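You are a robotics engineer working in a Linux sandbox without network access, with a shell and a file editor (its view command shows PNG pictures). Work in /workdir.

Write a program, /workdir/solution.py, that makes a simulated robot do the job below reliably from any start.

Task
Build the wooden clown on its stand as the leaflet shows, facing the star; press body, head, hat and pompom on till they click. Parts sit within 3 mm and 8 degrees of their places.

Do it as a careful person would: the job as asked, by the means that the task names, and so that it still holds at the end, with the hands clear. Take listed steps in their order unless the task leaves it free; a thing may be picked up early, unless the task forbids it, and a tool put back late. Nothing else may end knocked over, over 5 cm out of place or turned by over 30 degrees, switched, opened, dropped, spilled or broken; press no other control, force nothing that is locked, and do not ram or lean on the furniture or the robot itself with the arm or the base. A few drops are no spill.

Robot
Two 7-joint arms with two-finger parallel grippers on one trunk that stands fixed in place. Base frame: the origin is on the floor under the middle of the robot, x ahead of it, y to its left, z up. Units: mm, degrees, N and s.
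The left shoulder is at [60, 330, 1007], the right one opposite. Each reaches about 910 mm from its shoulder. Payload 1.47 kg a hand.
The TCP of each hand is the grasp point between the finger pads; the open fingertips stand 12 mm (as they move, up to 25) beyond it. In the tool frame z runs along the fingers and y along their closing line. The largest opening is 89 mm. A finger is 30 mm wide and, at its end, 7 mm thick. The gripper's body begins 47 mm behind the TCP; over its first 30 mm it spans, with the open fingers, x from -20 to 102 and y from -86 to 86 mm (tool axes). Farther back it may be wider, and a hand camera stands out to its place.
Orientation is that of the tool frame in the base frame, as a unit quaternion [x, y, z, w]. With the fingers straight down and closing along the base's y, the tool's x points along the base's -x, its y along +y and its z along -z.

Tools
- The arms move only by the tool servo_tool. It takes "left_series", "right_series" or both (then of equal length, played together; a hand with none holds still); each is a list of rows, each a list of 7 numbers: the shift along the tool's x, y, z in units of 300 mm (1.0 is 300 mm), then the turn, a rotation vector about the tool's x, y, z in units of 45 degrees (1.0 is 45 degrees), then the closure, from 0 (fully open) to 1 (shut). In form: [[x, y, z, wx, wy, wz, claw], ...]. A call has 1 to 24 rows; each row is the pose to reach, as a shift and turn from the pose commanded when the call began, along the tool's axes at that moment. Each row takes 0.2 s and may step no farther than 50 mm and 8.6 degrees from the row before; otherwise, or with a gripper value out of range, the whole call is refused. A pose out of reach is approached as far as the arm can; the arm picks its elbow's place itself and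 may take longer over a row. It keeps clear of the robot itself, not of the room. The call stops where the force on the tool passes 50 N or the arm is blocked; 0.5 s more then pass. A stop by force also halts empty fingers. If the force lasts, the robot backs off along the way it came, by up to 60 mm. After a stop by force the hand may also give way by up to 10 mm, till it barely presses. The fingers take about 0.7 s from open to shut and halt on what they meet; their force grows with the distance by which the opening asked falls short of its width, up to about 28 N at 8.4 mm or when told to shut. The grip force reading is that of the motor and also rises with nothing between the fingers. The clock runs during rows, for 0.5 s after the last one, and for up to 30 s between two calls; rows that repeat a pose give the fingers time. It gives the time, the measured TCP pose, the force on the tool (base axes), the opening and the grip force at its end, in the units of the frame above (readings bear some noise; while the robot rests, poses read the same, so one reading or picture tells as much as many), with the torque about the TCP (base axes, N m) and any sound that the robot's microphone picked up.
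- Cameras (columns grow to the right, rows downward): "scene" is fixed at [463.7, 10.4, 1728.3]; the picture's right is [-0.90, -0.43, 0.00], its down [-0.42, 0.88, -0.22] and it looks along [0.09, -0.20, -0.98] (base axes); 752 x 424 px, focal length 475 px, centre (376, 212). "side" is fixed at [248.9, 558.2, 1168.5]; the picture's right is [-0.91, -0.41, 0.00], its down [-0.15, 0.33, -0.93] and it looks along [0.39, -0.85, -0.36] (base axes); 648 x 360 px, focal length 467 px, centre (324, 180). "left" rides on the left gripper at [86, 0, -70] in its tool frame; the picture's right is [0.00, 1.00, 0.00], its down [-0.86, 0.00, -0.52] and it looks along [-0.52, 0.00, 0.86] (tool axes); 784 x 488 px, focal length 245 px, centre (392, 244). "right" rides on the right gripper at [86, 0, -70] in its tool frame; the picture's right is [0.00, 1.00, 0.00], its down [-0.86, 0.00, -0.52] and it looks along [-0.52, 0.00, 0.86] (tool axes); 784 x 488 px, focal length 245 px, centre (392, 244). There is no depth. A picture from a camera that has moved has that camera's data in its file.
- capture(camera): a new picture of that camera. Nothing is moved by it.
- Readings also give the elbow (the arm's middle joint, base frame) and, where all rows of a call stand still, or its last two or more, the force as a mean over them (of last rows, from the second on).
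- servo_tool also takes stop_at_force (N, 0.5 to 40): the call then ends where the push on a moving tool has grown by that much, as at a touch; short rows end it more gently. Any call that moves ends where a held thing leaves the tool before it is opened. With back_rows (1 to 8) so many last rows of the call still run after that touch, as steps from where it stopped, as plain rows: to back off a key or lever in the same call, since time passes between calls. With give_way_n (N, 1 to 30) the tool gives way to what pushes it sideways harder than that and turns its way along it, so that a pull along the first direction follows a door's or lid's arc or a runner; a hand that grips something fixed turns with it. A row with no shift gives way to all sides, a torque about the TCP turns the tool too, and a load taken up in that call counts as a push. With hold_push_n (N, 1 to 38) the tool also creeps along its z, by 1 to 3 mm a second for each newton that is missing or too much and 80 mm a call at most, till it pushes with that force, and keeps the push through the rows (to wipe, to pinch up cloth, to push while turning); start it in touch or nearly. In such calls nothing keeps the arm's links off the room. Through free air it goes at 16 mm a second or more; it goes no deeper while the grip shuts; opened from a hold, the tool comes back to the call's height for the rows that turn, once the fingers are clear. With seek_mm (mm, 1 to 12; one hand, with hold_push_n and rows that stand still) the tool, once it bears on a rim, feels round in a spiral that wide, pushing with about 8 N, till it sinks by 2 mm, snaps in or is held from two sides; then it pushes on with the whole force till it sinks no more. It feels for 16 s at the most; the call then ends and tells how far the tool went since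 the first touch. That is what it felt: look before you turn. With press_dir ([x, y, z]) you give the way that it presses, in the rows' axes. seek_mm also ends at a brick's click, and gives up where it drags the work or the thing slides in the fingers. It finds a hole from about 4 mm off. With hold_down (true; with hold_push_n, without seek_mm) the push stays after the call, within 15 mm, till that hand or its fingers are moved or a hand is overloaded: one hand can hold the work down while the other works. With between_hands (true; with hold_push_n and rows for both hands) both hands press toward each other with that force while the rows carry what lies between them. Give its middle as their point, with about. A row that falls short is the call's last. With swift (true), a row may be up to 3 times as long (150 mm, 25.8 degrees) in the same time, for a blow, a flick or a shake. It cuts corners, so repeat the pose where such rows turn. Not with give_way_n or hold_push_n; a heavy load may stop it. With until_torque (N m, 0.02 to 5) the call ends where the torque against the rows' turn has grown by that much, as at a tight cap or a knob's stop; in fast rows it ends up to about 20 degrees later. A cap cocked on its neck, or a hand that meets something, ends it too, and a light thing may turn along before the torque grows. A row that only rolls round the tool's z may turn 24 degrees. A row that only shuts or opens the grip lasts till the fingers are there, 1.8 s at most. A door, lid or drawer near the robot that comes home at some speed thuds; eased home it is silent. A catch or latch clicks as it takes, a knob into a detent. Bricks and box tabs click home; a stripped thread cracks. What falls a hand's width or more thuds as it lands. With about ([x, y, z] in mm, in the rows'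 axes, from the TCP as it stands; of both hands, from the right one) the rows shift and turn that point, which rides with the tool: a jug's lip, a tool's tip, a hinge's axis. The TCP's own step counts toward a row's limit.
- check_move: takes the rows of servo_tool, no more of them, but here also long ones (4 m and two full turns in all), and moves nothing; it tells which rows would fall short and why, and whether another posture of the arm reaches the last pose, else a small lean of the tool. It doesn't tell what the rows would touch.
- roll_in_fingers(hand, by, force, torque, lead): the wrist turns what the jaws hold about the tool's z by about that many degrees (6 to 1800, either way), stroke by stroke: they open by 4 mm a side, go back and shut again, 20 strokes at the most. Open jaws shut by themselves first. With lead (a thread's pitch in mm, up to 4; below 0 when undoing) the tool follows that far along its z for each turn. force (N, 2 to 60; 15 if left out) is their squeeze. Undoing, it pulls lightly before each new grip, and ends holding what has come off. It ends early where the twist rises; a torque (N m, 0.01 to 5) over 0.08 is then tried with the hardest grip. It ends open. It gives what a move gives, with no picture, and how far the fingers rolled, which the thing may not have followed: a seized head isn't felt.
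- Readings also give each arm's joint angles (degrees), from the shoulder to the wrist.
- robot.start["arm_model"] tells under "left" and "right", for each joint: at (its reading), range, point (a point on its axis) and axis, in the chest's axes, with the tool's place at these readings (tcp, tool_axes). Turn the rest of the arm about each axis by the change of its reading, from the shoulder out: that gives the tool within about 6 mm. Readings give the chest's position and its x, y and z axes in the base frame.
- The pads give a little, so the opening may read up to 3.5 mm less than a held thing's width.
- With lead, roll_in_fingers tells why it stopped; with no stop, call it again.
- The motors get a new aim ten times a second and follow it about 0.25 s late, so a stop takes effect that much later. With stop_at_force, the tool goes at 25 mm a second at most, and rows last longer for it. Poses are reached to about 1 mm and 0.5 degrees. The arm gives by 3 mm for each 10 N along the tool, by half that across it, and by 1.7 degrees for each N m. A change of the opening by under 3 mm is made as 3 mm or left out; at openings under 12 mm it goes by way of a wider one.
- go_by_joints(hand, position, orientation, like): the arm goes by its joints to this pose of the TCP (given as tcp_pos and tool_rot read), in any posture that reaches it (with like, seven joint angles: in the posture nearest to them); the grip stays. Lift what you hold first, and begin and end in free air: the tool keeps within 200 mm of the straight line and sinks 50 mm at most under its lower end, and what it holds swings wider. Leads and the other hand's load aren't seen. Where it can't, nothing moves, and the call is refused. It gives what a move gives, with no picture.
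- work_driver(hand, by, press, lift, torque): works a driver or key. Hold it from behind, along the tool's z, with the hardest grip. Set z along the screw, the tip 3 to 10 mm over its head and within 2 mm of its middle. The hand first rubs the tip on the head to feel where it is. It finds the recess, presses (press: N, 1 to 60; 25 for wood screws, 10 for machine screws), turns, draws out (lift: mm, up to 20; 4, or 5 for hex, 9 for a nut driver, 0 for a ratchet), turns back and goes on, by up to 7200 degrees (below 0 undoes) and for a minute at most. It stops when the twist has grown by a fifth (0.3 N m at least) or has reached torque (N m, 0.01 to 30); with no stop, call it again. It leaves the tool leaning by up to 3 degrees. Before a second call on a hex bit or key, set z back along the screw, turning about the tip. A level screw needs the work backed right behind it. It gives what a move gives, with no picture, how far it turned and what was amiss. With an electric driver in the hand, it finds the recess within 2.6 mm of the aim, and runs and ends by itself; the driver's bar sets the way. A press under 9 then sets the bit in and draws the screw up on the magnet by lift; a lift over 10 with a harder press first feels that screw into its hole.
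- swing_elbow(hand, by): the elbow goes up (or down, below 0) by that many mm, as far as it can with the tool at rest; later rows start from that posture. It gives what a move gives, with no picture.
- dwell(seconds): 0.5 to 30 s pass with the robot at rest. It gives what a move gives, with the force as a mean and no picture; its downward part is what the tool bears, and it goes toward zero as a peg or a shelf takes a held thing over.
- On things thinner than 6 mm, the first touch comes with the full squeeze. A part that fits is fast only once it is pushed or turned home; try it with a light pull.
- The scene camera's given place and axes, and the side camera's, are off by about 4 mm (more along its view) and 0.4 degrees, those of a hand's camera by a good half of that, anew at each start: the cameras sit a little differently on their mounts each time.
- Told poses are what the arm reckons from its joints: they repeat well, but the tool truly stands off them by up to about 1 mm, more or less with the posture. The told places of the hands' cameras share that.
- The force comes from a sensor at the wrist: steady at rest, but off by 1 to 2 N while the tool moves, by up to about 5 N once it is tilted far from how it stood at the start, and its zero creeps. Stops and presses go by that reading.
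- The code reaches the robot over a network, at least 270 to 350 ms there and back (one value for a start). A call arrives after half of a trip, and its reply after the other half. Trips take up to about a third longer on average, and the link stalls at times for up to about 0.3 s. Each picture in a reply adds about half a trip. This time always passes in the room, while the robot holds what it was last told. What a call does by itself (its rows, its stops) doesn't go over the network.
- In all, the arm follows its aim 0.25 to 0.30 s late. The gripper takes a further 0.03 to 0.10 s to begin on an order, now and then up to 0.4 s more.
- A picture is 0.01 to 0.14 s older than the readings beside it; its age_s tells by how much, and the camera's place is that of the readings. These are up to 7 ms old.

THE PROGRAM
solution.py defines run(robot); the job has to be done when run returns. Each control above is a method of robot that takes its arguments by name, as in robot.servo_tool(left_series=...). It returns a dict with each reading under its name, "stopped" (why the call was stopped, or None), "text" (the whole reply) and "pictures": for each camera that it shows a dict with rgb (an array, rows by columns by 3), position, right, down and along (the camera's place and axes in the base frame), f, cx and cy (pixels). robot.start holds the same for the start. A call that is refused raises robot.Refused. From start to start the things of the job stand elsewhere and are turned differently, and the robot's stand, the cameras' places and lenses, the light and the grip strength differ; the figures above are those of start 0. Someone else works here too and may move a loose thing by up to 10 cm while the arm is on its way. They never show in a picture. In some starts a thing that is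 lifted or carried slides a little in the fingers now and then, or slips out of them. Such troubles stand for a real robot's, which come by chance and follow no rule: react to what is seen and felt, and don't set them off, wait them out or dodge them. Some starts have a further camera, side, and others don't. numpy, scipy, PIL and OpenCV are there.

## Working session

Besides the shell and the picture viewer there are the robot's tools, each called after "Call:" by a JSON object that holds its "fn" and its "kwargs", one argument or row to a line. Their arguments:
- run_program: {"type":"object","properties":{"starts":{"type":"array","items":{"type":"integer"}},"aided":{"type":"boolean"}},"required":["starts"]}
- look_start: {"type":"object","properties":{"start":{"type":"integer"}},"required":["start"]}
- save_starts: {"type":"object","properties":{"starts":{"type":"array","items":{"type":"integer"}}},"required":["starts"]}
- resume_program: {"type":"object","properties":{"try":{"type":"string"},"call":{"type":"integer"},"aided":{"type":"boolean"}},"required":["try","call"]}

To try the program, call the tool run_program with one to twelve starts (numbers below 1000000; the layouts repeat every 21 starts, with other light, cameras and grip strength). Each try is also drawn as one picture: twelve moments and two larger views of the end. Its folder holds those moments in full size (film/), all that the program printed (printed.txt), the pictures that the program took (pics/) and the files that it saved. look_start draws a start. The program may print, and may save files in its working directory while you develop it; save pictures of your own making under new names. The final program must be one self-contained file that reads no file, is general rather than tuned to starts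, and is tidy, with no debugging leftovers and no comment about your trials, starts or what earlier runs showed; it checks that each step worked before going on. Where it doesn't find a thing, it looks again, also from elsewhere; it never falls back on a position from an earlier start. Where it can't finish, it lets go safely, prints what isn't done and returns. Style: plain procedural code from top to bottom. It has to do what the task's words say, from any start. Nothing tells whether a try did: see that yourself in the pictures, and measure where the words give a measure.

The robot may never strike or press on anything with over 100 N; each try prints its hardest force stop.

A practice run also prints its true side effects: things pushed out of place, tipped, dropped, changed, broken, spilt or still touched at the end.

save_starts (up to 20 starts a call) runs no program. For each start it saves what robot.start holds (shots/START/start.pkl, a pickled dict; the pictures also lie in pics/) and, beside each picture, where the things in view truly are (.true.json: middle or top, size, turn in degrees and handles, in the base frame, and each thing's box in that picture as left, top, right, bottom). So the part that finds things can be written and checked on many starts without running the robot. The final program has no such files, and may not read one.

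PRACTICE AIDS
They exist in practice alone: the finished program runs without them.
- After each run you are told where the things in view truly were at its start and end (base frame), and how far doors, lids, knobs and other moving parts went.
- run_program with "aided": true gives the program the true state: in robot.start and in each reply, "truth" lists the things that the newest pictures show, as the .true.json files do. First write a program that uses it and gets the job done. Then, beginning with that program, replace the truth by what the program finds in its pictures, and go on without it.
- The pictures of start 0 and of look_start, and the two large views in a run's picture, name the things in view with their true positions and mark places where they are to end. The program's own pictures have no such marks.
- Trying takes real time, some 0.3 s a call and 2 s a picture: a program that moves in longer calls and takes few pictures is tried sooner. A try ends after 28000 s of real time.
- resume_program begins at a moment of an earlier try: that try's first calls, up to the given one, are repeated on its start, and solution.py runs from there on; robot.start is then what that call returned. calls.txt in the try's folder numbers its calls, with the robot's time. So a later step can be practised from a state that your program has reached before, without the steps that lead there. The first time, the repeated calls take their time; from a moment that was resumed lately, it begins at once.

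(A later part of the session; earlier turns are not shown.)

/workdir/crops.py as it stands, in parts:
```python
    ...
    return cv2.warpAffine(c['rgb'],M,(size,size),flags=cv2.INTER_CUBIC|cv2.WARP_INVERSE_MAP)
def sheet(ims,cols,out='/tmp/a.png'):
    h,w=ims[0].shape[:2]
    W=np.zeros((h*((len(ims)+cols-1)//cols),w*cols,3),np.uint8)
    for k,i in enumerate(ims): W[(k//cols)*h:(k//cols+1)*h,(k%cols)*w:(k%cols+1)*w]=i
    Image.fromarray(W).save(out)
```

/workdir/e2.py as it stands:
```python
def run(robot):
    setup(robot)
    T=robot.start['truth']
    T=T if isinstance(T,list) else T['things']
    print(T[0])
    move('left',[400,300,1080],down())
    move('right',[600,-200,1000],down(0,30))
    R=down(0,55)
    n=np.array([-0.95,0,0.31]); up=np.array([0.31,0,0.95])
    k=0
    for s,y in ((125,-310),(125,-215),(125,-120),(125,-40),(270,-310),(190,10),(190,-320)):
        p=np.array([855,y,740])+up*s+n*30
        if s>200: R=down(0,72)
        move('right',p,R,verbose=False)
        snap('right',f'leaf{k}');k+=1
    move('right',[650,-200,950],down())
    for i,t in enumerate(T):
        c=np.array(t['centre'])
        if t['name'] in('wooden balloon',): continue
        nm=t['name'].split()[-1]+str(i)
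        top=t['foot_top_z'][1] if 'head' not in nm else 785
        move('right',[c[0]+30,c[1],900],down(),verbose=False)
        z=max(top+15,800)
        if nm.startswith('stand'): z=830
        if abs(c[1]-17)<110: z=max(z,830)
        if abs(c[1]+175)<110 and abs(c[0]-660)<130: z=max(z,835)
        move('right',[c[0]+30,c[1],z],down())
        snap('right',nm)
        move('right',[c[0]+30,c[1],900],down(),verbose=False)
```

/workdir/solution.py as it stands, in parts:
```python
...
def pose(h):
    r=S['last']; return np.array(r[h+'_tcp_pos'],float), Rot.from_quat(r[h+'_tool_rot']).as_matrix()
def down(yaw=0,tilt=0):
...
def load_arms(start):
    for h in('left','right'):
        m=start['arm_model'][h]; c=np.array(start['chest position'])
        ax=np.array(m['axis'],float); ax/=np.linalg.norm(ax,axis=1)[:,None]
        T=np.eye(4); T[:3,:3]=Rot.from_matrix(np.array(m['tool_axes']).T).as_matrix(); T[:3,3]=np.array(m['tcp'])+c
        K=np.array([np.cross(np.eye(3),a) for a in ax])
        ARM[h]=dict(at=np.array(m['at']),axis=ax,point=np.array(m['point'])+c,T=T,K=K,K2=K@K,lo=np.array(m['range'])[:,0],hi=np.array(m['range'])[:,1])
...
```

View /tmp/b.png

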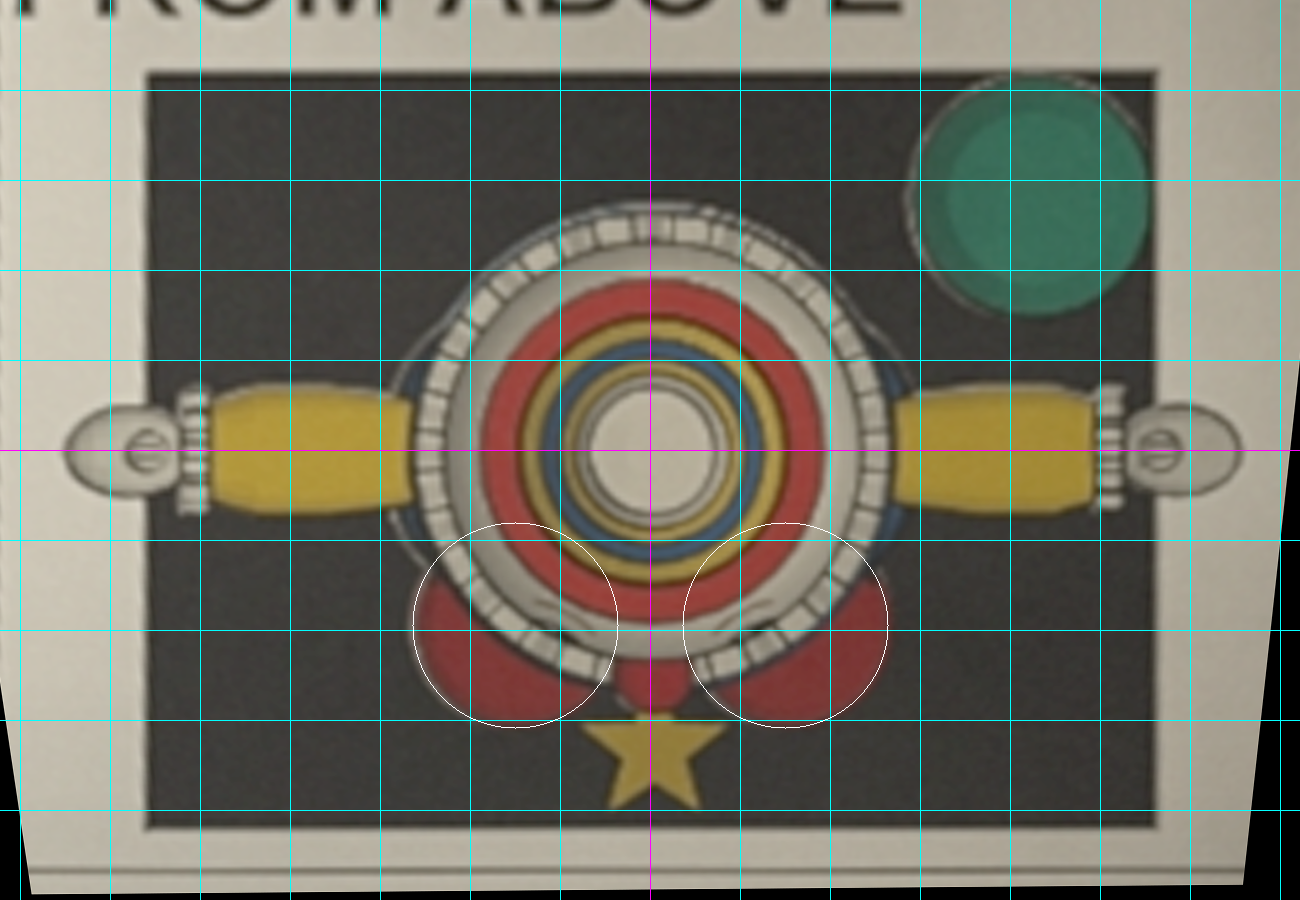

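```bash
cd /workdir
cat > src/a_head.py <<'E'
"""Builds the wooden clown on its stand.

The hand cameras survey the table and calibrate themselves, and a model of every part is fitted
to the pictures.  Each part is then picked up, passed to the other hand or set down again where
the first grip does not suit its place, lined up over its peg while the free hand watches,
lowered by feel, pressed home if it clicks, and checked.

Units are mm, degrees and N.  A pose is a 4 x 4 matrix in the base frame.
"""
import cv2
import numpy as np
from scipy.optimize import least_squares
from scipy.spatial import ConvexHull
from scipy.spatial.transform import Rotation

HANDS = ('right', 'left')
OTHER = {'right': 'left', 'left': 'right'}
FULL_OPENING = 88.9
UP = np.array([0.0, 0.0, 1.0])
RNG = np.random.default_rng(0)

LINK = {}      # the robot and the time of its last reply
ARMS = {}      # for each hand: its kinematic chain, its readings, its camera and what it holds
ROOM = {}      # table, wall, leaflet and clutter, as surveyed
THINGS = []    # the stand, the rack and the parts, as last seen


# ---------------------------------------------------------------- poses

def frame(position=(0, 0, 0), rotation=np.eye(3)):
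    """A pose, or an array of poses, from positions and rotation matrices."""
    position, rotation = np.asarray(position, float), np.asarray(rotation, float)
    pose = np.zeros(np.broadcast_shapes(position.shape[:-1], rotation.shape[:-2]) + (4, 4))
    pose[..., :3, :3], pose[..., :3, 3], pose[..., 3, 3] = rotation, position, 1
    return pose


def turn(axes, *angles):
    """Rotation matrices for successive turns about the moving axes, as in turn('ZY', 90, 45)."""
    angles = np.stack(np.broadcast_arrays(*angles), -1)
    matrices = Rotation.from_euler(axes, angles.reshape(-1, len(axes)), degrees=True).as_matrix()
    return matrices.reshape(angles.shape[:-1] + (3, 3))


def from_vector(vector):
    return Rotation.from_rotvec(vector, degrees=True).as_matrix()


def to_vector(rotation):
    return Rotation.from_matrix(rotation).as_rotvec(degrees=True)


def invert(pose):
    back = np.swapaxes(pose[..., :3, :3], -1, -2)
    return frame(-(back @ pose[..., :3, 3:])[..., 0], back)


def apply(pose, points):
    """Points (n x 3) carried by a pose, or by each of several poses."""
    return points @ np.swapaxes(pose[..., :3, :3], -1, -2) + pose[..., None, :3, 3]


def shifted(pose, shift):
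    return frame(pose[..., :3, 3] + shift, pose[..., :3, :3])


def length(vectors):
    return np.sqrt((np.asarray(vectors) ** 2).sum(-1))


def unit(vectors):
    return vectors / (length(vectors)[..., None] + 1e-12)


def angle_between(a, b):
    return np.degrees(np.arccos(np.clip((unit(a) * unit(b)).sum(-1), -1, 1)))


def heading(vector):
    return np.degrees(np.arctan2(vector[..., 1], vector[..., 0]))


def aim(azimuth, tilt, roll=0.0):
    """Tool axes with the fingers tilted from straight down towards an azimuth; camera uppermost at no roll."""
    return turn('ZY', azimuth, -np.asarray(tilt)) @ np.diag([1.0, -1.0, -1.0]) @ turn('Z', roll)
E
cat > src/b_shapes.py <<'E'
# ---------------------------------------------------------------- shapes

TABLE, WHITE, DARK, RED, BLUE, YELLOW, WOOD, GREEN = range(8)
HOLE = ()
MODELS = {}


def solid(colours, corners, weight=1.0):
    """A convex piece of a model.  Its outline counts in a fit with the given weight."""
    corners = np.asarray(corners, float)
    hull = ConvexHull(corners)
    middle = (corners.min(0) + corners.max(0)) / 2
    return dict(colours=colours, corners=corners, weight=weight, faces=corners[hull.simplices],
                normals=hull.equations[:, :3], planes=np.unique(hull.equations.round(5), axis=0),
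                middle=middle, radius=length(corners - middle).max())


def lathe(colours, rings, at=(0, 0, 0), axis='z', weight=1.0, depth=1.0, boxy=2.0):
    """A turned piece from (radius, height) rings; depth and boxy flatten and square its section."""
    count = 32 if max(r for r, _ in rings) > 9 else 16
    angles = np.arange(count) * 2 * np.pi / count
    section = np.stack([np.cos(angles), np.sin(angles)], 1)
    section = np.sign(section) * np.abs(section) ** (2 / boxy) * [1, depth]
    corners = np.concatenate([np.c_[section * r, np.full(count, z)] for r, z in rings])
    order = {'z': [0, 1, 2], 'x': [2, 0, 1], 'y': [1, 2, 0]}[axis]
    piece = solid(colours, corners[:, order] + at, weight)
    piece['spec'] = (rings, at, axis, count, section, order)  # DEV
    return piece


def ball(colours, radius, at, weight=1.0, stretch=1.0, axis='z'):
    angles = np.radians(np.linspace(-80, 80, 7))
    return lathe(colours, [(radius * np.cos(a), stretch * radius * np.sin(a)) for a in angles], at, axis, weight)


def peg(radius, low, high, at=(0, 0, 0)):
    """A wooden pin with a chamfered end at high."""
    chamfer = np.sign(high - low)
    return lathe((WOOD,), [(radius, low), (radius, high - chamfer), (radius - 1, high)], at, weight=2.0)


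def hole(radius, at, weight=2.0):
    return lathe(HOLE, [(radius, -0.15), (radius, 0.15)], at, weight=weight)


def block(colours, low, high, weight=1.0):
    """A piece between two rectangles, each given as (x0, x1, y0, y1, z)."""
    return solid(colours, [(x, y, s[4]) for s in (low, high) for x in s[:2] for y in s[2:4]], weight)


def bands(rings):
    """Blue and yellow stripes between successive lists of rings."""
    return [lathe(((BLUE,), (YELLOW,))[i % 2], band, weight=0.7) for i, band in enumerate(rings)]


def pleated(radius):
    return [lathe((WHITE, BLUE), [(radius, 0.5), (radius, 7.5), (4, 8), (4, 0)]),
            hole(3.7, (0, 0, 8), 4.0), hole(3.7, (0, 0, 0), 4.0)]


def part_pieces():
    """Every part has its origin where it is seated, z up and its front towards -y."""
    return dict(
        stand=[block((DARK,), (-56, 56, -42, 42, 0), (-56, 56, -42, 42, 14), 0.5),
               peg(3.2, 14, 74, (-15, 0, 0)), peg(3.2, 14, 74, (15, 0, 0)),
               lathe((YELLOW,), [(5.2, 14), (5.2, 14.3)], (0, -33, 0), weight=0.3), hole(2.8, (42, 28, 14), 0.5)],
        rack=[block((WOOD,), (-100, 100, -20, 20, 0), (-100, 100, -20, 20, 16))],
        shoe=[lathe((RED,), [(10, 0), (10, 12.3), (9.3, 13)]),
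              lathe((RED,), [(10.5, 0), (11.5, 3), (11, 7), (8.5, 10.5), (4, 12.7)], (0, -19.5, 0)),
              block((RED,), (-9, 9, -19, 0, 0), (-9, 9, -19, 0, 6)), hole(3.8, (0, 0, 13)), hole(3.8, (0, 0, 0))],
        frill=pleated(12.9),
        bead=bands([[(9, 0), (11, 3.4)], [(11, 3.4), (12.4, 6.9)], [(12.4, 6.9), (12.9, 10.3)],
                    [(12.9, 10.3), (12.9, 13.7)], [(12.9, 13.7), (12.4, 17.1)], [(12.4, 17.1), (11, 20.6)],
                    [(11, 20.6), (9, 24)]]) + [hole(3.8, (0, 0, 24)), hole(3.8, (0, 0, 0))],
        body=[lathe((BLUE,), [(25, 0), (27.5, 3), (28.5, 14), (28, 30), (26, 44), (25, 47)], depth=0.62, boxy=2.6),
              lathe((BLUE,), [(8, 47), (7.5, 60)]), peg(3.2, 60, 76)]
        + [ball((YELLOW,), 3.6, (0, -17.5, z), 0.5) for z in (10, 24, 38)]
        + [hole(3.6, (x, 0, 0)) for x in (-15, 15)] + [hole(3.0, (x, 0, 47)) for x in (-21, 21)],
        arm=[ball((YELLOW,), 8, (0, 0, 7.5)),
             lathe((YELLOW,), [(5.5, 5), (6.8, 12), (7, 20), (6, 28)], (0, 0, 7.5), 'x'),
             lathe((WHITE,), [(7, 28), (7, 31)], (0, 0, 7.5), 'x'),
             ball((WHITE,), 5.2, (37.5, 0, 7.5), stretch=1.25, axis='x'), ball((WHITE,), 2.3, (35, 0, 13)),
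             peg(2.8, 0, -9)],
        ruff=pleated(26.4),
        head=[lathe((WHITE,), [(23 * np.cos(a), 21.5 + 23 * np.sin(a)) for a in np.radians(np.linspace(-69, 69, 13))]),
              ball((RED,), 4.8, (0, -24, 20), 2.0), peg(2.7, 43, 60), hole(3.7, (0, 0, 0))],
        hair=[lathe((RED,), [(23, 0.5), (23, 4), (17, 6.5), (4, 8), (4, 0)], weight=0.5),
              hole(3.6, (0, 0, 8), 5.0), hole(3.6, (0, 0, 0), 5.0)],
        hat=bands([[(14.2, 0), (14.2, 6)], [(14.2, 6), (13.8, 8), (12.3, 11)], [(12.3, 11), (9.8, 16)],
                   [(9.8, 16), (7.4, 21)], [(7.4, 21), (5, 26)]]) + [peg(2.2, 26, 33), hole(3.2, (0, 0, 0))],
        pompom=[lathe((WHITE,), [(7, 0), (9.5, 4), (10, 8), (9, 13), (4, 17.5)]), hole(2.6, (0, 0, 0))],
        balloon=[lathe((GREEN,), [(3, 80), (9, 87), (12.5, 95), (13.3, 101), (12, 108), (8, 113), (3, 115)]),
                 peg(2.2, 80, 0)])


def surface(pieces, spacing):
    """Points over the outside of some pieces, with their normals and the index of their piece."""
    rng = np.random.default_rng(0)
    found = []
    for index, piece in enumerate(pieces):
        faces = piece['faces']
        areas = length(np.cross(faces[:, 1] - faces[:, 0], faces[:, 2] - faces[:, 0])) / 2
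        count = int(np.ceil(areas.sum() / spacing ** 2))
        face = np.searchsorted(np.cumsum(areas), (np.arange(count) + 0.5) / count * areas.sum())
        points = (rng.dirichlet([1, 1, 1], count)[:, :, None] * faces[face]).sum(1)
        normals = piece['normals'][face]
        outside = distance_to(pieces[:index] + pieces[index + 1:], points + 0.1 * normals) > 0
        found.append((points[outside], normals[outside], np.full(outside.sum(), index)))
    return [np.concatenate(column) for column in zip(*found)]


def distance_to(pieces, points):
    """How far points (... x 3) are from the nearest piece, at least; below zero inside."""
    nearest = np.full(points.shape[:-1], np.inf, np.float32)
    flat = points.reshape(-1, 3).T.astype(np.float32)
    for piece in pieces:
        planes = piece['planes'].astype(np.float32)
        nearest = np.minimum(nearest, (planes[:, :3] @ flat + planes[:, 3:]).max(0).reshape(nearest.shape))
    return nearest


def thin_out(points, spacing):
    """The indices of one point in each cell of a grid."""
    cells = np.floor(points / spacing).astype(np.int64) @ [1, 1 << 20, 1 << 40]
    return np.unique(cells, return_index=True)[1]


def build_models():
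    for kind, pieces in part_pieces().items():
        points, normals, owner = surface(pieces, 0.8)
        corners = np.concatenate([piece['corners'] for piece in pieces])
        middle = (corners.min(0) + corners.max(0)) / 2
        probes, areas = [], []
        for index, piece in enumerate(pieces):
            own = np.flatnonzero(owner == index)
            if piece['colours'] and len(own):
                chosen = own[thin_out(points[own], np.sqrt(len(own)) ** 0.6 * 0.55)]
                probes += list(chosen)
                areas += [len(own) * 0.64 / len(chosen)] * len(chosen)
        MODELS[kind] = dict(pieces=pieces, middle=middle, radius=length(corners - middle).max(),
                            hull=corners[ConvexHull(corners).vertices], points=points[thin_out(points, 2.2)],
                            probes=points[probes], normals=normals[probes], areas=np.array(areas),
                            colours=np.array([pieces[i]['colours'][0] for i in owner[probes]]))


def fingertip(opening):
    """How far the fingertips stand beyond the TCP; they swing forward as they shut."""
    return np.sqrt(55 ** 2 - (np.asarray(opening) / 2 - 9) ** 2) - 30.04


def hand_pieces(opening):
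    """The gripper in the tool frame: the pads first, then the rest of the fingers, body and camera."""
    opening = round(float(opening) * 2) / 2
    if ('hand', opening) not in MODELS:
        y, z = opening / 2, fingertip(opening)
        finger = [((-15.2, 15.2, y, y + 6.8, z), (-15.5, 15.5, y, y + 7.2, z - 38)),
                  ((-10, 10, y + 6, y + 13.5, z - 11), (-11, 11, y + 2, y + 17, z - 40)),
                  ((-13, 13, y + 1, y + 18, z - 38), (-13, 13, y + 6, y + 34, z - 62)),
                  ((-8, 8, y + 18, y + 42, z - 56), (-8, 8, 30, y + 36, -100)),
                  ((-13, 13, y + 4, y + 18, z - 48), (-13, 13, 12, 28, -76))]
        pieces = [solid((DARK,), block(HOLE, *ends)['corners'] * [1, side, 1]) for ends in finger for side in (1, -1)]
        MODELS['hand', opening] = pieces + [
            block((WHITE,), (-19, 19, -42, 42, -47), (-38, 38, -52, 52, -110)),
            block((WHITE,), (-38, 38, -52, 52, -110), (-42, 42, -42, 42, -160)),
            block((DARK,), (-55, -25, -16, 16, -78), (-55, -25, -16, 16, -125)),
            block((DARK,), (72, 104, -16, 16, -62), (76, 116, -16, 16, -100)),
            block((DARK,), (76, 100, -7, 7, -88), (30, 52, -7, 7, -140))]
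    return MODELS['hand', opening]
E
cat > src/c_vision.py <<'E'
# ---------------------------------------------------------------- pictures and colours

CAMERA_MOUNT = frame((85.6, 0, -70.4), turn('YZ', -31, 90))
COLOUR_LINES = {       # ends of a line in (log red/green, log blue/green) relative to the table, and its width
    TABLE: ((0.0, 0.0), (0.015, -0.015), 0.035), WHITE: ((0.10, -0.05), (0.14, -0.09), 0.04),
    DARK: ((0.08, -0.02), (0.13, -0.07), 0.05), RED: ((0.65, -0.05), (2.4, 0.0), 0.18),
    BLUE: ((-0.22, 0.24), (-1.3, 0.6), 0.11), YELLOW: ((0.2, -0.8), (0.3, -1.9), 0.12),
    WOOD: ((0.25, -0.28), (0.42, -0.62), 0.07), GREEN: ((-0.5, -0.13), (-1.6, -0.25), 0.11)}


def build_colour_table():
    """For every balanced colour, in 64 steps a channel, how likely each colour class is."""
    levels = np.log((np.arange(64) * 4 + 2 + 6.0) / 134)
    red, green, blue = (axis.ravel() for axis in np.meshgrid(levels, levels, levels, indexing='ij'))
    chroma, light = np.stack([red - green, blue - green], 1), (red + green + blue) / 3
    grain = 0.022 * np.exp(-light)
    likely = np.zeros((len(light), len(COLOUR_LINES)))
    for colour, (start, end, width) in COLOUR_LINES.items():
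        line = np.subtract(end, start)
        along = np.clip((chroma - start) @ line / (line @ line), 0, 1)
        off = length(chroma - start - along[:, None] * line) / np.hypot(width, grain)
        likely[:, colour] = (1 + off ** 2 / 6) ** -4
    likely[:, TABLE] /= (1 + np.exp(-(light + 1.1) / 0.1)) * (1 + np.exp((light - 0.3) / 0.04))
    likely[:, WHITE] /= 1 + np.exp(-(light + 0.5) / 0.1)
    likely[:, DARK] /= 1 + np.exp((light + 0.25) / 0.06)
    MODELS['colours'] = (likely / (likely.sum(1, keepdims=True) + 0.003)).astype(np.float32)


def colour_index(rgb):
    steps = np.clip(rgb * 0.25, 0, 63).astype(np.int32)
    return (steps[..., 0] << 12) + (steps[..., 1] << 6) + steps[..., 2]


def project(picture, points):
    """Pixels and depths of points (... x 3) in the base frame."""
    local = (points - picture['pose'][:3, 3]) @ picture['pose'][:3, :3]
    depth = np.maximum(local[..., 2], 1.0)
    return local[..., :2] / depth[..., None] * picture['f'] + picture['centre'], depth


def rays(picture, pixels):
    """The directions of pixels, scaled to unit depth."""
    flat = (pixels - picture['centre']) / picture['f']
    return np.concatenate([flat, np.ones(flat.shape[:-1] + (1,))], -1) @ picture['pose'][:3, :3].T


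def within(picture, pixels, border=1):
    size = np.array(picture['raw'].shape[1::-1])
    return ((pixels >= border) & (pixels < size - border)).all(-1)


def colour_at(picture, points, colours):
    """How likely the picture shows these colours at these points, and whether it shows the points at all."""
    pixels, _ = project(picture, points)
    seen = within(picture, pixels)
    column, row = np.where(seen, pixels[..., 0], 0).astype(int), np.where(seen, pixels[..., 1], 0).astype(int)
    return MODELS['colours'][picture['index'][row, column], colours], seen & picture['clear'][row, column]


def table_colour(pictures):
    """The median colour of what lies low in front of the robot, which is mostly table."""
    x, y = np.meshgrid(np.arange(520, 820, 4.0), np.arange(-450, 200, 4.0))
    spots = np.stack([x.ravel(), y.ravel(), np.full(x.size, ROOM['top'])], 1)
    samples = []
    for picture in pictures:
        pixels = project(picture, spots)[0]
        pixels = pixels[within(picture, pixels)].astype(int)
        samples.append(cv2.blur(picture['raw'], (3, 3))[pixels[:, 1], pixels[:, 0]] + 1.0)
    samples = np.concatenate(samples)
    return np.median(samples / samples[:, 1:2], 0) * np.median(samples[:, 1])


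def develop(picture, table):
    """Balances a picture on the table's colour, and marks the pixels that the hands leave clear."""
    picture['rgb'] = picture['raw'] * (128 / table).astype(np.float32)
    picture['index'] = colour_index(cv2.GaussianBlur(picture['rgb'], (0, 0), 0.7))
    covered = np.zeros(picture['raw'].shape[:2], np.uint8)
    for pieces, pose in picture['hands']:
        for piece in pieces:
            pixels, depth = project(picture, apply(pose, piece['corners']))
            if (depth > 5).all():
                cv2.fillConvexPoly(covered, cv2.convexHull(pixels.astype(np.int32)), 1)
    picture['clear'] = covered == 0


# ---------------------------------------------------------------- fitting models to outlines

def first_hits(origin, directions, bodies):
    """For each ray the depth of the first piece met, and that piece; bodies are (pieces, pose) pairs."""
    depth, met = np.full(len(directions), np.inf), np.full(len(directions), None, object)
    axis = unit(unit(directions).mean(0))
    cone = np.arccos(np.clip((unit(directions) @ axis).min(), -1, 1))
    for pieces, pose in bodies:
        start, way = (origin - pose[:3, 3]) @ pose[:3, :3], directions @ pose[:3, :3]
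        offsets = np.array([piece['middle'] for piece in pieces]) - start
        ranges = length(offsets)
        spans = np.arcsin(np.minimum(1, np.array([piece['radius'] for piece in pieces]) / ranges))
        spans[spans > 1.57] = np.pi
        for i in np.flatnonzero(np.radians(angle_between(offsets, axis @ pose[:3, :3])) < cone + spans):
            near = np.flatnonzero(unit(way) @ offsets[i] >= np.cos(spans[i]) * ranges[i])
            planes = pieces[i]['planes']
            slope = way[near] @ planes[:, :3].T + 1e-12
            cross = -(planes[:, :3] @ start + planes[:, 3]) / slope
            enter = np.where(slope < 0, cross, -np.inf).max(1)
            hit = (enter < np.where(slope > 0, cross, np.inf).min(1)) & (enter > 5) & (enter < depth[near])
            depth[near[hit]], met[near[hit]] = enter[hit], pieces[i]
    return depth, met


def outline(picture, pieces, pose, others, spacing=2.0):
    """The visible stretches of a model's outline at which the colour changes."""
    rows = []
    for piece in pieces:
        pixels, depth = project(picture, apply(pose, piece['corners']))
        if depth.min() < 20 or not piece['weight']:
            continue
        ring = cv2.convexHull(pixels.astype(np.float32), returnPoints=False)[:, 0]
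        following = np.roll(ring, -1)
        sides = pixels[following] - pixels[ring]
        run = np.r_[0, np.cumsum(length(sides))]
        count = int(np.clip(run[-1] / spacing, 10, 90))
        marks = (np.arange(count) + 0.5) / count * run[-1]
        side = np.searchsorted(run, marks) - 1
        share = (marks - run[side]) / length(sides)[side]
        a, b = ring[side], following[side]
        share = share * depth[a] / (share * depth[a] + (1 - share) * depth[b])
        points = piece['corners'][a] + share[:, None] * (piece['corners'][b] - piece['corners'][a])
        rows.append((points, unit(sides[side])[:, ::-1] * [1, -1], np.full(count, piece, object),
                     np.c_[a, b, share],  # DEV
                     ))
    if not rows:
        return None
    points, normals, owner = (np.concatenate([row[i] for row in rows]) for i in range(3))
    pixels, depth = project(picture, apply(pose, points))
    probes = np.concatenate([pixels - 0.5 * normals, pixels + 1.2 * normals])
    reach, met = first_hits(picture['pose'][:3, 3], rays(picture, probes), [(pieces, pose)] + others)
    count = len(points)
    good = within(picture, pixels, 4)
    for i in np.flatnonzero(good):
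        beyond = met[count + i]
        hidden = reach[count + i] < depth[i] - 4
        alike = beyond is not None and set(beyond['colours']) & set(owner[i]['colours'])
        good[i] = met[i] is owner[i] and not hidden and not alike
    if good.sum() < 3:
        return None
    colours = np.zeros((good.sum(), len(COLOUR_LINES)), np.float32)
    for i, piece in enumerate(owner[good]):
        colours[i, list(piece['colours'])] = 1
    return dict(points=points[good], normals=normals[good], pixels=pixels[good], colours=colours,
                owner=owner[good], between=np.concatenate([row[3] for row in rows])[good],  # DEV
                weights=np.array([piece['weight'] for piece in owner[good]]))


def find_edges(picture, line, reach):
    """For each point of an outline: how far out the picture's edge lies, and how well it fits the colours."""
    steps = np.arange(-reach - 3, reach + 3.1, 0.5)
    along = line['normals'][:, ::-1] * [1, -1]
    profile = 0
    for side in (-0.8, 0, 0.8):
        spots = (line['pixels'] + side * along - 0.5)[:, None] + line['normals'][:, None] * steps[:, None]
        profile = profile + cv2.remap(picture['rgb'], spots.astype(np.float32), None, cv2.INTER_LINEAR,
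                                      borderMode=cv2.BORDER_REPLICATE) / 3
    own = (MODELS['colours'][colour_index(profile)] * line['colours'][:, None]).sum(2)
    middle = np.arange(6, len(steps) - 6)
    drop = sum(own[:, middle - k] - own[:, middle + k] for k in (2, 3, 4, 5)) / 4
    drop[line['colours'].sum(1) == 0] = 0.7
    slope = length(profile[:, 4:] + profile[:, 3:-1] - profile[:, 1:-3] - profile[:, :-4]) / 3
    before, peak, after = (slope[:, middle - 2 + k] for k in (-1, 0, 1))
    fitness = (peak >= before) * (peak > after) * peak / (peak + 12) * (0.1 + np.clip(drop, 0, 0.9))
    best = (fitness * np.exp(-0.5 * (steps[middle] / reach) ** 2)).argmax(1)
    pick = np.arange(len(best)), best
    fraction = 0.5 * (before[pick] - after[pick]) / np.minimum(before[pick] - 2 * peak[pick] + after[pick], -1e-6)
    return steps[middle][best] + 0.5 * np.clip(fraction, -1, 1), fitness[pick]


def bodies_in(picture, things):
    return picture['hands'] + [(MODELS[thing['kind']]['pieces'], thing['pose']) for thing in things]


def fit(pictures, things, leeways, around=(), reaches=(6, 4, 3, 2, 2)):
    """Moves the things' poses until their outlines lie on the edges in the pictures.

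    A leeway is (axes, shifts, turns): how far a thing may well be from where it is thought to be,
    along and about those axes.  The pictures share what error their own places have.
    Each thing gets its 'support', the share of its outline that was found.
    """
    first = [thing['pose'].copy() for thing in things]
    size = 6 * len(things) + 3 * len(pictures)
    slips = np.zeros((len(pictures), 3))
    for reach in reaches:
        blocks = []
        for p, picture in enumerate(pictures):
            view = dict(picture, pose=shifted(picture['pose'], slips[p]))
            for t, thing in enumerate(things):
                model = MODELS[thing['kind']]
                others = bodies_in(picture, [other for other in [*things, *around] if other is not thing])
                line = outline(view, model['pieces'], thing['pose'], others)
                if line is None:
                    continue
                offset, fitness = find_edges(view, line, reach)
                points = apply(thing['pose'], line['points'])
                flat = (line['pixels'] - view['centre']) / view['f']
                local = np.c_[line['normals'], -(line['normals'] * flat).sum(1)]
                push = local @ view['pose'][:3, :3].T * (view['f'] / project(view, points)[1])[:, None]
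                slopes = np.zeros((len(points), size))
                slopes[:, 6 * t:6 * t + 6] = np.c_[push, np.radians(np.cross(points - centre_of(thing), push))]
                slopes[:, 6 * len(things) + 3 * p:][:, :3] = -push
                blocks.append((slopes, offset, fitness, line['weights'], np.full(len(points), t)))
        if not blocks:
            for thing in things:
                thing['support'] = 0.0
            return
        slopes, offset, fitness, weights, owner = (np.concatenate(column) for column in zip(*blocks))
        prior, drift = np.zeros((size, size)), np.zeros(size)
        for t, (thing, (axes, shifts, turns)) in enumerate(zip(things, leeways)):
            span = slice(6 * t, 6 * t + 6)
            prior[span, span][:3, :3] = axes / np.square(shifts) @ axes.T
            prior[span, span][3:, 3:] = axes / np.square(turns) @ axes.T
            drift[span] = np.r_[centre_of(thing) - centre_of(dict(thing, pose=first[t])),
                                to_vector(thing['pose'][:3, :3] @ first[t][:3, :3].T)]
        span = np.arange(6 * len(things), size)
        prior[span, span] = np.repeat([picture['doubt'] for picture in pictures], 3) ** -2.0
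        drift[span] = slips.ravel()
        step = np.zeros(size)
        for _ in range(4):
            trust = weights * fitness / (1 + ((offset - slopes @ step) / (0.3 * reach)) ** 2)
            weighted = slopes.T * trust
            step = np.linalg.solve(weighted @ slopes + prior, weighted @ offset - prior @ drift)
        slips += step[span].reshape(-1, 3)
        found = np.minimum(fitness / 0.3, 1) * (np.abs(offset - slopes @ step) < 1.3)
        spread = np.linalg.inv(weighted @ slopes + prior)  # DEV
        for t, thing in enumerate(things):
            thing['pose'] = nudged(thing['kind'], thing['pose'], step[6 * t:6 * t + 6])
            thing['support'] = found[owner == t].sum() / ((owner == t).sum() + 5)
            thing['spread'] = np.sqrt(np.diag(spread)[6 * t:6 * t + 6])  # DEV
            thing['slips'] = slips  # DEV


def centre_of(thing):
    return apply(thing['pose'], MODELS[thing['kind']]['middle'][None])[..., 0, :]


def nudged(kind, poses, steps):
    """Poses shifted by steps[..., :3] and turned about the part's middle by steps[..., 3:]."""
    middle = MODELS[kind]['middle']
    rotation = from_vector(steps[..., 3:]) @ poses[..., :3, :3]
    return frame(poses[..., :3, :3] @ middle + poses[..., :3, 3] + steps[..., :3] - rotation @ middle, rotation)
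E
cat > dev.py <<'E'
import sys,glob,json,pickle,time,os
for m in sorted(glob.glob('/workdir/src/*.py')): exec(compile(open(m).read(),m,'exec'))
from PIL import Image
np.set_printoptions(precision=2,suppress=True,linewidth=200)
KIND={'doll stand':'stand','clown shoe':'shoe','ankle frill':'frill','striped leg bead':'bead','clown body':'body','clown arm':'arm','neck ruff':'ruff','clown head':'head','yarn hair ring':'hair','clown hat':'hat','pompom':'pompom','wooden balloon':'balloon'}
build_models(); build_colour_table(); ROOM['top']=740.
def sheet(ims,cols,out='/tmp/a.png'):
    h,w=ims[0].shape[:2]
    W=np.zeros((h*((len(ims)+cols-1)//cols),w*cols,3),np.uint8)
    for k,i in enumerate(ims): W[(k//cols)*h:(k//cols+1)*h,(k%cols)*w:(k%cols+1)*w]=i
    Image.fromarray(W).save(out)
def show(pic,things,around=(),half=None,size=360,ctr=None,label=''):
    P=centre_of(things[0]) if ctr is None else ctr
    half=half or MODELS[things[0]['kind']]['radius']*1.25+3
    uv,d=project(pic,P); r=half*pic['f']/d; k=size/2/r
    A=np.array([[1/k,0,uv[0]-r-.5+.5/k],[0,1/k,uv[1]-r-.5+.5/k]])
    im=np.clip(cv2.warpAffine(pic['rgb']*[1.05,1.15,1.2],A,(size,size),flags=cv2.INTER_CUBIC|cv2.WARP_INVERSE_MAP),0,255).astype(np.uint8)
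    for t in things:
        line=outline(pic,MODELS[t['kind']]['pieces'],t['pose'],bodies_in(pic,[o for o in [*things,*around] if o is not t]))
        if line is None: continue
        off,fitn=find_edges(pic,line,2)
        for p,n,o,f in zip(line['pixels'],line['normals'],off,fitn):
            a=(p-uv+r)*k; b=(p+n*o-uv+r)*k
            cv2.circle(im,(int(a[0]),int(a[1])),1,(255,0,255),-1)
            if f>0.12: cv2.line(im,(int(a[0]),int(a[1])),(int(b[0]),int(b[1])),(0,255,0),1)
    if label: cv2.putText(im,label,(3,14),0,0.45,(0,0,0),3); cv2.putText(im,label,(3,14),0,0.45,(255,255,255),1)
    return im
def classes(pic):
    pal=np.array([(90,120,140),(255,255,255),(20,20,20),(255,0,0),(0,60,255),(255,255,0),(200,130,60),(0,220,100)],float)
    P=MODELS['colours'][pic['index']]
    im=P@pal+(1-P.sum(2,keepdims=True))*[255,0,255]
    im[~pic['clear']]*=0.6
    return im.clip(0,255).astype(np.uint8)
def oldpic(f,h='right',corr=None,table=None):
    c=json.load(open(f.replace('.png','.json')))
    T=frame(c['position'],Rotation.from_matrix(np.array([c['right'],c['down'],c['along']]).T).as_matrix())
    hands=[]
    for k in HANDS:
        tool=T@invert(CAMERA_MOUNT) if k==h else frame(c[k+'_tcp_pos'],Rotation.from_quat(c[k+'_tool_rot']).as_matrix())
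        hands.append((hand_pieces(c[k+'_width'])[:11 if k==h else 99],tool))
    p=dict(raw=np.array(Image.open(f).convert('RGB')),pose=T if corr is None else T@corr,f=c['f'],centre=np.array([c['cx'],c['cy']],float),hands=hands,doubt=0.4,truth=c.get('truth',[]),name=f)
    develop(p,table_colour([p]) if table is None else table)
    return p
E
cat > /tmp/t1.py <<'E'
exec(open('/workdir/dev.py').read())
print(CAMERA_MOUNT,{k:(len(m['probes']),len(m['points'])) for k,m in MODELS.items() if k!='colours'})
ims=[]
for f in ('runs/006_start12/stand0.png','runs/006_start12/stand3.png','runs/003_start0/stand0.png','runs/005_start12/head_held1.png'):
    t=time.time(); p=oldpic(f); print(time.time()-t); ims+=[p['raw'],classes(p)]
sheet(ims,2)
E
time python3 /tmp/t1.py
```

```text
[[  0.    -0.86  -0.52  85.6 ]
 [  1.     0.     0.     0.  ]
 [  0.    -0.52   0.86 -70.4 ]
 [  0.     0.     0.     1.  ]] {'stand': (276, 5668), 'rack': (128, 4981), 'shoe': (142, 586), 'frill': (63, 339), 'bead': (284, 568), 'body': (249, 2468), 'arm': (211, 632), 'ruff': (50, 1154), 'head': (180, 1842), 'hair': (56, 844), 'hat': (289, 621), 'pompom': (54, 318), 'balloon': (142, 829)}
0.04616546630859375
0.026747465133666992
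0.03450822830200195
0.03609943389892578
real	0m2.832s
user	0m2.716s
sys	0m0.332s
```

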